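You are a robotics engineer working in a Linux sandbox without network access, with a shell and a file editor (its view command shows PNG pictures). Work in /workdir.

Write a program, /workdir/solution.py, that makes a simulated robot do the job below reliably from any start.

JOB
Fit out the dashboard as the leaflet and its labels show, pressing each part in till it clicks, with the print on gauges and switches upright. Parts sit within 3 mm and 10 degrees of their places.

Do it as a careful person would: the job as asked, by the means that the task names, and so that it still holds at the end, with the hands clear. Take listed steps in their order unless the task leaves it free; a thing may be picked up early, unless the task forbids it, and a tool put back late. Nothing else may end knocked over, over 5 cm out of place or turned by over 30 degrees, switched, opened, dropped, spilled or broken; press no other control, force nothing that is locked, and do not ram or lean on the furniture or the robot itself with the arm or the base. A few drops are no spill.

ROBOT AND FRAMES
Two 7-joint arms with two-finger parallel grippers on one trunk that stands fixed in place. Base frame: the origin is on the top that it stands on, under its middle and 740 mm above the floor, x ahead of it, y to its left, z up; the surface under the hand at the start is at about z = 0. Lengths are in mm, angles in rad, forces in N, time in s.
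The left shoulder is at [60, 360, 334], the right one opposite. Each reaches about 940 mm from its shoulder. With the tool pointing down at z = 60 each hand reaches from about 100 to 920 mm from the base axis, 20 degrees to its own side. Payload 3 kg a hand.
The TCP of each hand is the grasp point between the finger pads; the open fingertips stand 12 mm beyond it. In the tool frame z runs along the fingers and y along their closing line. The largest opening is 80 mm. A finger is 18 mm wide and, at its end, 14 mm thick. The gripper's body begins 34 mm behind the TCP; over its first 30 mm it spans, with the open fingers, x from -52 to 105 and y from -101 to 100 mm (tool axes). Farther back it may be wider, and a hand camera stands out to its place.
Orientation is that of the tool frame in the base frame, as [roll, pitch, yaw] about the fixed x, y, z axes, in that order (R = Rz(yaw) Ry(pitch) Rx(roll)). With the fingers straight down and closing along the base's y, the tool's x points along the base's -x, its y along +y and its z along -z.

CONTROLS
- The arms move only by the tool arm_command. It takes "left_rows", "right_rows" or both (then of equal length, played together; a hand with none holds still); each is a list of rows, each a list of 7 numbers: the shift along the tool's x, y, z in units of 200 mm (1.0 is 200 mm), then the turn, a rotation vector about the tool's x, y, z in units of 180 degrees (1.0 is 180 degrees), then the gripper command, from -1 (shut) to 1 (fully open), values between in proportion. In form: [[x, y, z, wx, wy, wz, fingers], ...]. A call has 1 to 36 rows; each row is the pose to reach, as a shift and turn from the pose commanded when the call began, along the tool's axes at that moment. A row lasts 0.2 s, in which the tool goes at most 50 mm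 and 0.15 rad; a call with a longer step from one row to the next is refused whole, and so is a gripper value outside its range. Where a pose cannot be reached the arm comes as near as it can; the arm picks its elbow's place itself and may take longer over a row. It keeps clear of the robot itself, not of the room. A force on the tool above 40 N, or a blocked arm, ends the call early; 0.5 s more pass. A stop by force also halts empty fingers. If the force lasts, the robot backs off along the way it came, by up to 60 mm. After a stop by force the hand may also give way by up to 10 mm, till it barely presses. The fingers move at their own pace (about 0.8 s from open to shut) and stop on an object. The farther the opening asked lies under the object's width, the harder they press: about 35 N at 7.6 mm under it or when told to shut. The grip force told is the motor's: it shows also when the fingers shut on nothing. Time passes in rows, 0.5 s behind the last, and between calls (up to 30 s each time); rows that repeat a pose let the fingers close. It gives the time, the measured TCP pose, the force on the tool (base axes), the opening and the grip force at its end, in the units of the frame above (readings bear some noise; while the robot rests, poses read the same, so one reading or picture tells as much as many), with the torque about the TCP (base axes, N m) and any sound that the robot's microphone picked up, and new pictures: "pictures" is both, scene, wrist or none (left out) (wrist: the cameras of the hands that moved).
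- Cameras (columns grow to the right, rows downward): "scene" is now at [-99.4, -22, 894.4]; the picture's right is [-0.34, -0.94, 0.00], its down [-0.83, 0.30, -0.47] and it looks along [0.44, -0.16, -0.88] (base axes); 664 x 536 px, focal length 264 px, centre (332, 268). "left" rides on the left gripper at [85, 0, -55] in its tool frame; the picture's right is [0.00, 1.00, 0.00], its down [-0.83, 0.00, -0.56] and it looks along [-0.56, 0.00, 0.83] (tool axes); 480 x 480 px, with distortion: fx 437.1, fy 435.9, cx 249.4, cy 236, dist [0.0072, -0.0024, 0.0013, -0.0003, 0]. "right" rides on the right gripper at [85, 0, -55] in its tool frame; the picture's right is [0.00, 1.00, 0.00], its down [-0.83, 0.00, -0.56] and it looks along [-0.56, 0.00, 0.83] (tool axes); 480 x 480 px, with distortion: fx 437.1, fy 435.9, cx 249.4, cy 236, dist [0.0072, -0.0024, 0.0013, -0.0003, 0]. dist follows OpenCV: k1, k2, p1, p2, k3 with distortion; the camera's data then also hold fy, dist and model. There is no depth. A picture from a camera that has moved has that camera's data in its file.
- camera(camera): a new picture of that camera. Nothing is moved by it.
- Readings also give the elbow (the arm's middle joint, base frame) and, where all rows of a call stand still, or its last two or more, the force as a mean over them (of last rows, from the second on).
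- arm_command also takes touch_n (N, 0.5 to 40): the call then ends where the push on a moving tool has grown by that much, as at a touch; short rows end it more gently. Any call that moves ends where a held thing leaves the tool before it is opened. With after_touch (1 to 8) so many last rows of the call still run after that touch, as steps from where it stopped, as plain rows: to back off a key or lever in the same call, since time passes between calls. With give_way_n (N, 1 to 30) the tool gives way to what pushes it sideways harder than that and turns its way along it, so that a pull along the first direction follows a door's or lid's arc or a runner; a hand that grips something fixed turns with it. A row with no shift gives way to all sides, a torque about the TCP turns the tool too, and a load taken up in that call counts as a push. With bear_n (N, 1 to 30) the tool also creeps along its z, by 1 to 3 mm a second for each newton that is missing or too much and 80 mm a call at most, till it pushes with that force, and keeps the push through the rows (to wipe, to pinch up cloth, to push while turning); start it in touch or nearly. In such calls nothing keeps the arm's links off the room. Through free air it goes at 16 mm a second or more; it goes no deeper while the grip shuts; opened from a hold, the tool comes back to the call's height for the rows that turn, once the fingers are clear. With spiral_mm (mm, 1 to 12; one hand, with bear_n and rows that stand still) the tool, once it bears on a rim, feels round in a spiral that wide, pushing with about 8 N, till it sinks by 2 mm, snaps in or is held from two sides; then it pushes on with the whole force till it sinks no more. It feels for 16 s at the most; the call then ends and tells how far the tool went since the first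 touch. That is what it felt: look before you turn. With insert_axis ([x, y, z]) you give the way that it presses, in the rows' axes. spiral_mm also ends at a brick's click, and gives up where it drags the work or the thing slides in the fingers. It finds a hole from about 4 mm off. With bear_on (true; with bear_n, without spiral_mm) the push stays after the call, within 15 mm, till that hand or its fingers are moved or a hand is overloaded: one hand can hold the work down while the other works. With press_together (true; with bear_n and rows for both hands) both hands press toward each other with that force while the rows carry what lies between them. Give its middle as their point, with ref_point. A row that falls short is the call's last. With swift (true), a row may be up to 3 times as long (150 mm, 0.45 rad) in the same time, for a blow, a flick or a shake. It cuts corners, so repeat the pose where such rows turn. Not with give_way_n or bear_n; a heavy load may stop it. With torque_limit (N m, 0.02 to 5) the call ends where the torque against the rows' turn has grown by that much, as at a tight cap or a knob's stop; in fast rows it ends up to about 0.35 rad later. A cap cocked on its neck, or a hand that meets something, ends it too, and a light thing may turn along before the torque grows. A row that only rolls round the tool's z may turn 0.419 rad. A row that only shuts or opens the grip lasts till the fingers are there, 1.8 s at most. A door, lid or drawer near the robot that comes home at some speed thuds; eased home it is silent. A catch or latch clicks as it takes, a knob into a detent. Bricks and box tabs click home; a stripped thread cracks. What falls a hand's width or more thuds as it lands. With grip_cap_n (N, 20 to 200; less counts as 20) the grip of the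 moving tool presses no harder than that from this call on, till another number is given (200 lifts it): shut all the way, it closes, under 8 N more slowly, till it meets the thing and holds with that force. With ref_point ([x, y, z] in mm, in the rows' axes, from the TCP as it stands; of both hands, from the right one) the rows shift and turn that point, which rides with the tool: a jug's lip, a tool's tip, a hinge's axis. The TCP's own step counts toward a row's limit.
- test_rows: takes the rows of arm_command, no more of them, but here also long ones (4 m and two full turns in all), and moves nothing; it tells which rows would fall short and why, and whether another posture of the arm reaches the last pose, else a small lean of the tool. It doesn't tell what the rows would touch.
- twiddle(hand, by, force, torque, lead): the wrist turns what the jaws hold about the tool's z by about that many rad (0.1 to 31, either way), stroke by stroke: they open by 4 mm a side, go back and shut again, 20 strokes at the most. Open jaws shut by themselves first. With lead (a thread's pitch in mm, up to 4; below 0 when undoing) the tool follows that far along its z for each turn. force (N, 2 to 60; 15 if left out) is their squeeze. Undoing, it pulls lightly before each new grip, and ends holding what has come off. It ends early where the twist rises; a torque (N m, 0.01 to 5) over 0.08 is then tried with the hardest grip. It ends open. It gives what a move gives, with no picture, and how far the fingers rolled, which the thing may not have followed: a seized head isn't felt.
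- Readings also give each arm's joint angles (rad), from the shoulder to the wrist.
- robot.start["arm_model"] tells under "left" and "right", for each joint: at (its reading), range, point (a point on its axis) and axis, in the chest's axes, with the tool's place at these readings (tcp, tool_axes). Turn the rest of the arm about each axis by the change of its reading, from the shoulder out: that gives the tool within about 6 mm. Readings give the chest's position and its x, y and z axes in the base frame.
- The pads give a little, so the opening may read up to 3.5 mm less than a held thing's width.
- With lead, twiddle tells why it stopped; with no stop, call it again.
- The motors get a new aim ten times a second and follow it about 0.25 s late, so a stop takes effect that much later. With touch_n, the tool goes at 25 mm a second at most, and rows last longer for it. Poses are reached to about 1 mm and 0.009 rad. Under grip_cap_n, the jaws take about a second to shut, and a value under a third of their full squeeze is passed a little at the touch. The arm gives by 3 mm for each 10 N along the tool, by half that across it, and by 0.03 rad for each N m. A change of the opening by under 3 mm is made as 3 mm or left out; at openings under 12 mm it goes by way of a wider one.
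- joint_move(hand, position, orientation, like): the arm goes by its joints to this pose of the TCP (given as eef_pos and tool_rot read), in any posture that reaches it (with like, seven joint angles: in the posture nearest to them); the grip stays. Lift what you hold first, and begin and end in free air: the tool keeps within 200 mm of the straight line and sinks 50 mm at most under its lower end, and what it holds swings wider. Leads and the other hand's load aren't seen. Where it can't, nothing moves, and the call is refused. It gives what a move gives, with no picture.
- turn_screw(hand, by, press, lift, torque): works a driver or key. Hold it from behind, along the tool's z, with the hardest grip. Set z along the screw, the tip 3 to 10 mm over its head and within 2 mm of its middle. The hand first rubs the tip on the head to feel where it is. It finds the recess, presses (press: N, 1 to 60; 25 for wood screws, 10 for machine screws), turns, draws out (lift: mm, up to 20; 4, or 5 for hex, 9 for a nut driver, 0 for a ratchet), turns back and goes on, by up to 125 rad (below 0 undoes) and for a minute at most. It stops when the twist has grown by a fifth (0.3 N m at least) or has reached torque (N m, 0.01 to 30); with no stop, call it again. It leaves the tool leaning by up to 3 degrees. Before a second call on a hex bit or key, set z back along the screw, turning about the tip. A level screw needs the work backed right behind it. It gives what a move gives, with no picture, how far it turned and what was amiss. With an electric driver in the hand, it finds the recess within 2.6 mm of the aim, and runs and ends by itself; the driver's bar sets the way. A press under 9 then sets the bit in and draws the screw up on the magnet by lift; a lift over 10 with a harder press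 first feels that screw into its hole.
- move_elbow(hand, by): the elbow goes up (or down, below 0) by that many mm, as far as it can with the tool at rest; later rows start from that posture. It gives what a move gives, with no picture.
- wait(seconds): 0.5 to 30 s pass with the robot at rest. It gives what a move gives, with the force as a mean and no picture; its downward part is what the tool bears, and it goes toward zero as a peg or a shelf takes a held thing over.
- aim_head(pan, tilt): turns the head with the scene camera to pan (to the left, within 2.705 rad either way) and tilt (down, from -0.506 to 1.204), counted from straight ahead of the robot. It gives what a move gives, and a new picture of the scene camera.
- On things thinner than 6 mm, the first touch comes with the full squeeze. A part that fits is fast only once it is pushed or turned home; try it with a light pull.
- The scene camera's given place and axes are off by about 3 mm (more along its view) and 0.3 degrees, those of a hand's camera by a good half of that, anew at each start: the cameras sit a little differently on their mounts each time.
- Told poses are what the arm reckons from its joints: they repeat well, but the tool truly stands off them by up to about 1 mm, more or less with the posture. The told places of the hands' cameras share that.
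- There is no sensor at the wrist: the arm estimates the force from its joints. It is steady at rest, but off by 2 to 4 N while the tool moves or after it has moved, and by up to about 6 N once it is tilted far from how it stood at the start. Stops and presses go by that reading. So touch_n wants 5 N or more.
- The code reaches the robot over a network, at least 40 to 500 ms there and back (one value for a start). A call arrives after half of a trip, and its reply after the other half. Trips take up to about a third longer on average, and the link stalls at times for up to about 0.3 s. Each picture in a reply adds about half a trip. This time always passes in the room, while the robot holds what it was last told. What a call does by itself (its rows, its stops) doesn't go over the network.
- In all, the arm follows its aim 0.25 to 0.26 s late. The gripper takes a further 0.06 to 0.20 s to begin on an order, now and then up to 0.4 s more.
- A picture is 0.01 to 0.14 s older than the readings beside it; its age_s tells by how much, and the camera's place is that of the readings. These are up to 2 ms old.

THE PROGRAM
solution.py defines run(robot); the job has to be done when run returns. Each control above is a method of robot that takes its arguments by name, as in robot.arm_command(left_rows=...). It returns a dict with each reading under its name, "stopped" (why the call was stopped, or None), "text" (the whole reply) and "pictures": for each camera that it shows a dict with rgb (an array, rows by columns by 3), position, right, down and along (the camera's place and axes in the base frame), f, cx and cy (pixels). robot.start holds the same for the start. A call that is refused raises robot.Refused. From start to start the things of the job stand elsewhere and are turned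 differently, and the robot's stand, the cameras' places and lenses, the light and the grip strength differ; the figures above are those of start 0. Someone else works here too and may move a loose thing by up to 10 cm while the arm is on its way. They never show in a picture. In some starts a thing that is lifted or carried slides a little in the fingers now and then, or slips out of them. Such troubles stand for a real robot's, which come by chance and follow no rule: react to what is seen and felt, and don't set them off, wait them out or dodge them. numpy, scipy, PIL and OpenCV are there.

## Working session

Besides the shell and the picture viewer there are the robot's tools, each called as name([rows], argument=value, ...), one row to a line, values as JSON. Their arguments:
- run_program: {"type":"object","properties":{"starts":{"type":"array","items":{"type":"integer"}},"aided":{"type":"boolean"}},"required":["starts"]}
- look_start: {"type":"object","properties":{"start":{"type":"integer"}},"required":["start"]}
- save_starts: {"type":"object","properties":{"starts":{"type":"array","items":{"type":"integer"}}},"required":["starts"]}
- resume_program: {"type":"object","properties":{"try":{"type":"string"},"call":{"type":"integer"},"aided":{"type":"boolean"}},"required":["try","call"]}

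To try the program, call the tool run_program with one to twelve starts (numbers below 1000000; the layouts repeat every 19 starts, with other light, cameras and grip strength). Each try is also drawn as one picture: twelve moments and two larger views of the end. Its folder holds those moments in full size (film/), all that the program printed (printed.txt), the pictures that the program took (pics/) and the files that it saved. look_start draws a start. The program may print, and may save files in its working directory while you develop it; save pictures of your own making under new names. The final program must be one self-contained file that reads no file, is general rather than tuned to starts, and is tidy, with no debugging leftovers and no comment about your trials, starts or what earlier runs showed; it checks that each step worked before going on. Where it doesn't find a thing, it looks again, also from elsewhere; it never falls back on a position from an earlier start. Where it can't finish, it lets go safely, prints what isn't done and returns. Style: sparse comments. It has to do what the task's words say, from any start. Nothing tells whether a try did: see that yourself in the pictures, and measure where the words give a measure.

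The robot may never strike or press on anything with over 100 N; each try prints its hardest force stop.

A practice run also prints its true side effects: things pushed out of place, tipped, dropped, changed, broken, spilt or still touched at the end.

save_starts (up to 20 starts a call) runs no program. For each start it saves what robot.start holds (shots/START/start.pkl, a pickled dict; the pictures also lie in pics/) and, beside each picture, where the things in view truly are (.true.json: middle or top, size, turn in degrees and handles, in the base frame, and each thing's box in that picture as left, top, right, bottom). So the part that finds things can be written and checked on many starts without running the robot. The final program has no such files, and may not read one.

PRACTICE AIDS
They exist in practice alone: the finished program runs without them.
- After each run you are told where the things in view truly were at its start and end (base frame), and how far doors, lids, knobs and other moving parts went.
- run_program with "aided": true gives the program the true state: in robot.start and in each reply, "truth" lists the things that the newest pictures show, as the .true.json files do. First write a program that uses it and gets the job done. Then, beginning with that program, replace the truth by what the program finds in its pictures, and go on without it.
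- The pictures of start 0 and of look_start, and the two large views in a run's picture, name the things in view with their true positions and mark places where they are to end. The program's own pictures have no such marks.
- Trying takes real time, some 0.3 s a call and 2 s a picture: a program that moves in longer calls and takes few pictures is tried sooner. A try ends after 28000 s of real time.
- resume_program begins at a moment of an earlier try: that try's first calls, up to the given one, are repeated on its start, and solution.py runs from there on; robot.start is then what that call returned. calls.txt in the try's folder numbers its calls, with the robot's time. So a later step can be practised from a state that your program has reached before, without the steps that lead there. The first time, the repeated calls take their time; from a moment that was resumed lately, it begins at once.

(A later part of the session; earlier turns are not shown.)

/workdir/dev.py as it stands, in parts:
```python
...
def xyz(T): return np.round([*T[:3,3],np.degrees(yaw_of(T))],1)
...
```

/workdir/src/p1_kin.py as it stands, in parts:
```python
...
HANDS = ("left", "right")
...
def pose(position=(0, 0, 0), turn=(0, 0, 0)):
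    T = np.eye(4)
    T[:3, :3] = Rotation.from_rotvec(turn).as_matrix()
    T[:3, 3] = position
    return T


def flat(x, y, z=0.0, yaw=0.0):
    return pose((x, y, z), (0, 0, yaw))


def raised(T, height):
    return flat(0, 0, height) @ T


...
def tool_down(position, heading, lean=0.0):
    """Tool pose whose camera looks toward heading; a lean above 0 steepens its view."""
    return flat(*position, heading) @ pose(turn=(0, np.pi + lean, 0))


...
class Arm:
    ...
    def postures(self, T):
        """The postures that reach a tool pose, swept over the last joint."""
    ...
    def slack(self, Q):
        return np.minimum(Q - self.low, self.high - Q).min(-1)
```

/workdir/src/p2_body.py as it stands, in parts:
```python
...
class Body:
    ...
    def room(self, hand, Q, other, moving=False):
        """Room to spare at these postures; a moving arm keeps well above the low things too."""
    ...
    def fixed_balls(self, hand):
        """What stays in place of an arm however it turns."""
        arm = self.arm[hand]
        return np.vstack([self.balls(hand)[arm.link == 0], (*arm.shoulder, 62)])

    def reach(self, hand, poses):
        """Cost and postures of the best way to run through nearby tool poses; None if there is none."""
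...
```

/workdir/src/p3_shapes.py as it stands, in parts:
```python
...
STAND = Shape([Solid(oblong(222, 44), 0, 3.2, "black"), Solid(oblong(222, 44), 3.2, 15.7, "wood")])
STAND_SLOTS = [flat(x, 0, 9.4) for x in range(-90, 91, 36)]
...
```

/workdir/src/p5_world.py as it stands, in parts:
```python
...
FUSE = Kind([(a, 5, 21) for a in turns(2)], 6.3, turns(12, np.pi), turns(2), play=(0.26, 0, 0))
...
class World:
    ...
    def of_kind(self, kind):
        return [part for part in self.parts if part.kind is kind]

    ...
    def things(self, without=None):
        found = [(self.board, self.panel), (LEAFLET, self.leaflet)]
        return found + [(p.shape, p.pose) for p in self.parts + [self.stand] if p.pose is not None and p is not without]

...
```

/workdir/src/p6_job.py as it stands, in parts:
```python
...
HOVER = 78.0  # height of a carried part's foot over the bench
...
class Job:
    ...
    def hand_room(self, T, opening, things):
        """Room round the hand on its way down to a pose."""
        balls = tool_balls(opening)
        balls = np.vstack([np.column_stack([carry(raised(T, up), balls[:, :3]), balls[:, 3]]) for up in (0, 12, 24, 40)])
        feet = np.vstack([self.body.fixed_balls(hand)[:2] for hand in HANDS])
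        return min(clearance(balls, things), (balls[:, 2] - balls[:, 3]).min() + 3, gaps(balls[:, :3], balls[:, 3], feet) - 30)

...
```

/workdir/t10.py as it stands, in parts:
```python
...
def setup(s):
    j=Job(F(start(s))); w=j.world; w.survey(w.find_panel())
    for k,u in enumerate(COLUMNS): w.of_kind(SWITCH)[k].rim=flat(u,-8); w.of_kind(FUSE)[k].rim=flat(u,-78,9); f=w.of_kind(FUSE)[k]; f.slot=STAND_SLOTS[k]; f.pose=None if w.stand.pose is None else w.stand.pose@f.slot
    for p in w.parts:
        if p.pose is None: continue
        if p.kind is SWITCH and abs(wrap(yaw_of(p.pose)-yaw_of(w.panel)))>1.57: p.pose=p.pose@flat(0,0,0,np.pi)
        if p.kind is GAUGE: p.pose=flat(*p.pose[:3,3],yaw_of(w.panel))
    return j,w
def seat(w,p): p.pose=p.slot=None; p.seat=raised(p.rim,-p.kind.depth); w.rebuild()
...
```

```bash
cd /workdir && grep -n "fuse stand like" runs/022_start50/log.txt | head -3; cat > t23.py <<'E'
from t10 import *
j,w=setup(12)
print('panel',xyz(w.panel),'stand',xyz(w.stand.pose),[xyz(p.pose) for p in w.of_kind(FUSE)])
for q in w.parts[:9]: seat(w,q)
b=j.body
for p in (w.of_kind(FUSE)[0],w.of_kind(FUSE)[5]):
 for hand in HANDS:
  print(hand,xyz(p.pose))
  for lean in (-45,-33,-24,-12,0,12,24,36,48,56,65):
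    row=''
    for hd in range(0,360,10):
        g=flat(0,0,0,np.radians(hd))@tool_down((0,0,21),0,np.radians(lean)); T=p.pose@g
        r=j.reach(hand,raised(T,HOVER),T)
        th=[t for t in w.things(p) if t[0] is not STAND]+[(STAND,raised(w.stand.pose,-3))]
        row+='.' if not r else '#' if j.hand_room(T,12,th)>1 else 'o' if j.hand_room(T,12,[])>1 else 'f'
    print('%4d'%lean,' '.join(row[i:i+9] for i in range(0,36,9)))
E
python t23.py
```

```text
76:  see fuse stand like 0.88 found 1.00 at [ 114.9  155.5    1.  -120.2] moved 1.4
79:  see fuse stand like 0.86 found 1.00 at [ 116.7  156.1    0.8 -120.2] moved 1.9
86:  see fuse stand like 0.58 found 0.97 at [ 116.6  156.1   -0.  -120.2] moved 0.1
panel [ 410.8  258.    45.9 -135.1] stand [ 120.9  153.1    0.  -123.1] [array([ 170. ,  228.5,    9.4, -123.1]), array([ 150.4,  198.4,    9.4, -123.1]), array([ 130.7,  168.2,    9.4, -123.1]), array([ 111.1,  138. ,    9.4, -123.1]), array([  91.4,  107.9,    9.4, -123.1]), array([  71.8,   77.7,    9.4, -123.1])]
left [ 170.   228.5    9.4 -123.1]
 -45 ......... ......... ......... .........
 -33 ......... ......... .....#... .........
 -24 ......... ......... ......... .........
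 -12 ......... ......... ......... .........
   0 ......... ......... ......... .........
  12 ......... ......... ......... .........
  24 ......... ......... ......... .........
  36 ...##.### #o....... ......... .........
  48 .oo#ooooo ooooof... ......... .........
  56 foooooooo oooooo... ......... .........
  65 ......... ......... ......... .........
right [ 170.   228.5    9.4 -123.1]
 -45 ......... ......... ......... .........
 -33 ......... ......... .fo###### ooooo....
 -24 ......... ......... ..####### oooof....
 -12 ......... ......... ...###### ####.....
   0 ......... ......... ....##### ###......
  12 ......... ...#..... ......... .........
  24 ..###.... .###f.... ......... .........
  36 .f####### #oooof... ......... .........
  48 foo#ooooo ooooof... ......... .........
  56 fo..ooooo oooooo... ......... .........
  65 ......... ......... ......... .........
left [  71.8   77.7    9.4 -123.1]
 -45 ......... ......... ......... .........
 -33 ......... ......... ......... ....###oo
 -24 oo#..##.. ......... ......... .....###o
 -12 ##....... ......... ......... ......###
   0 ......... ......... ......... ........#
  12 ......... ......... ......... .........
  24 ......... .....#... ......#.. .........
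  36 ......... ....##### ......... .........
  48 ......... ..#####oo ......... .........
  56 ......... ..####ooo ......... .........
  65 ......... ......... ......... .........
right [  71.8   77.7    9.4 -123.1]
 -45 ......... ......... ......... .........
 -33 ooo####.. ......... ......... ....###oo
 -24 oo#####.. ......... ......... .....###o
 -12 ######... ......... ......... ......###
   0 ......... ......... ......... ........#
  12 ......... ......... ......... .........
  24 ......... .....#... ......#.. .........
  36 ......... ....##### ###..##.. .........
  48 ......... ..#####oo o......#. .........
  56 ......... ..####ooo o......#. .........
  65 ......... ......... ......... .........
```

View /workdir/shots/12/pics/000_scene.png

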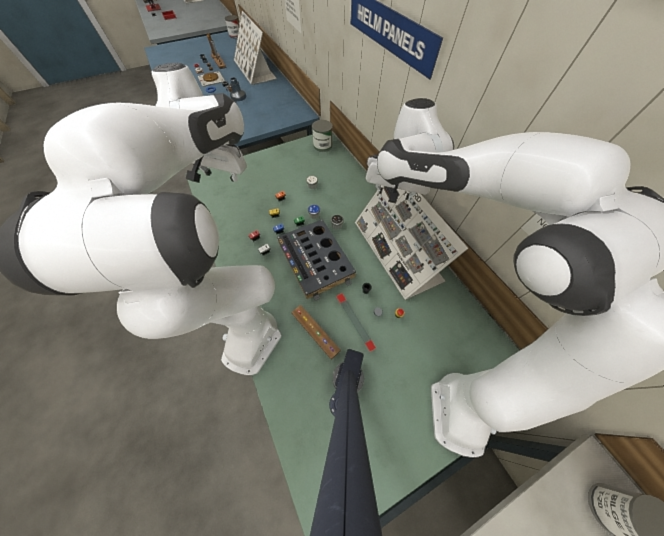

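```bash
cd /workdir && cat > t24.py <<'E'
from t10 import *
j,w=setup(12); b=j.body
P=flat(116.6,156.1,0,np.radians(-120.2))@STAND_SLOTS[0]; print(xyz(P))
hand='right'; arm=b.arm[hand]; other=b.fixed_balls('left')
for hd in (0,180):
  for lean in (-40,-33,-24,-12,0,12,24,36,48):
    row=''
    for yaw,roll in ((0,0),(7,0),(-7,0),(0,8),(0,-8),(7,8),(7,-8),(-7,8),(-7,-8),(0,15),(0,-15)):
        T=P@flat(0,0,0,np.radians(yaw))@pose(turn=(np.radians(roll),0,0))@flat(0,0,0,np.radians(hd))@tool_down((6*np.sign(lean),0,21),0,np.radians(lean))
        r=[]
        for X in (T,raised(T,HOVER)):
            Q=arm.postures(X); Q=Q[(arm.slack(Q)>0.08)&(Q[:,3]>0.62)]
            r.append(b.room(hand,Q,other).max() if len(Q) else -99)
        row+=' %4d/%3d'%tuple(r)
    print('%4d %4d'%(hd,lean),row)
E
python t24.py
```

```text
[ 161.9  233.9    9.4 -120.2]
   0  -40   -54/-39  -57/-43  -48/-34  -62/-50  -43/-27  -66/-54  -47/-31  -56/-44  -37/-21  -67/-58  -32/-18
   0  -33   -52/-37  -55/-40  -48/-33  -62/-49  -40/-26  -64/-51  -43/-29  -58/-45  -36/-21  -68/-58  -29/-17
   0  -24   -50/-34  -50/-34  -47/-31  -61/-46  -37/-24  -60/-46  -38/-26  -59/-44  -34/-22  -67/-56  -25/-15
   0  -12   -45/-30  -42/-28  -45/-30  -56/-41  -32/-21  -52/-37  -31/-20  -57/-42  -31/-20  -63/-56  -19/-10
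   0    0   -35/-21  -29/-16  -39/-25  -45/-30  -23/-12  -38/-24  -19/ -8  -50/-35  -25/-15  -52/-39  -11/ -2
   0   12   -23/ -8  -15/ -1  -30/-15  -31/-17  -12/ -1  -22/ -8   -6/  5  -40/-25  -18/ -7  -37/-24   -1/  7
   0   24   -14/  0   -5/  9  -22/ -7  -21/ -8   -4/  7  -11/  1    2/ 15  -31/-17  -12/  0  -26/-14    4/ 15
   0   36    -5/  8    4/ 17  -15/ -1  -11/  0    2/ 16    0/ 11   10/ 25  -22/ -9   -6/  7  -16/ -3    9/ 22
   0   48     2/ 14   13/ 25   -8/  4   -3/  9    8/ 21    7/ 20   13/ 31  -14/ -1   -1/ 12   -9/  4   12/ 29
 180  -40   -12/ 10  -12/ 20  -13/  0  -12/  3  -12/ 18  -12/ 14  -12/ 27  -19/ -7  -12/  9  -13/  0  -13/ 25
 180  -33    -7/  6    0/ 15  -17/ -3  -14/ -1    0/ 14   -3/  9    0/ 22  -24/-11   -8/  5  -18/ -6    0/ 20
 180  -24   -14/  0   -5/  9  -22/ -7  -21/ -8   -4/  7  -11/  1    2/ 15  -31/-17  -12/  0  -26/-14    4/ 15
 180  -12   -23/ -8  -15/ -1  -30/-15  -31/-17  -12/ -1  -22/ -8   -6/  5  -40/-25  -18/ -7  -37/-24   -1/  7
 180    0   -35/-21  -29/-16  -39/-25  -45/-30  -23/-12  -38/-24  -19/ -8  -50/-35  -25/-15  -52/-39  -11/ -2
 180   12   -45/-30  -42/-28  -45/-30  -56/-41  -32/-21  -52/-37  -31/-20  -57/-42  -31/-20  -63/-56  -19/-10
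 180   24   -50/-34  -50/-34  -47/-31  -61/-46  -37/-24  -60/-46  -38/-26  -59/-44  -34/-22  -67/-56  -25/-15
 180   36   -53/-38  -56/-41  -48/-33  -62/-50  -41/-26  -65/-52  -45/-29  -57/-45  -36/-21  -68/-58  -30/-17
 180   48   -54/-41  -59/-46  -47/-34  -61/-50  -44/-30  -66/-55  -50/-35  -54/-43  -37/-23  -68/-56  -34/-19
```

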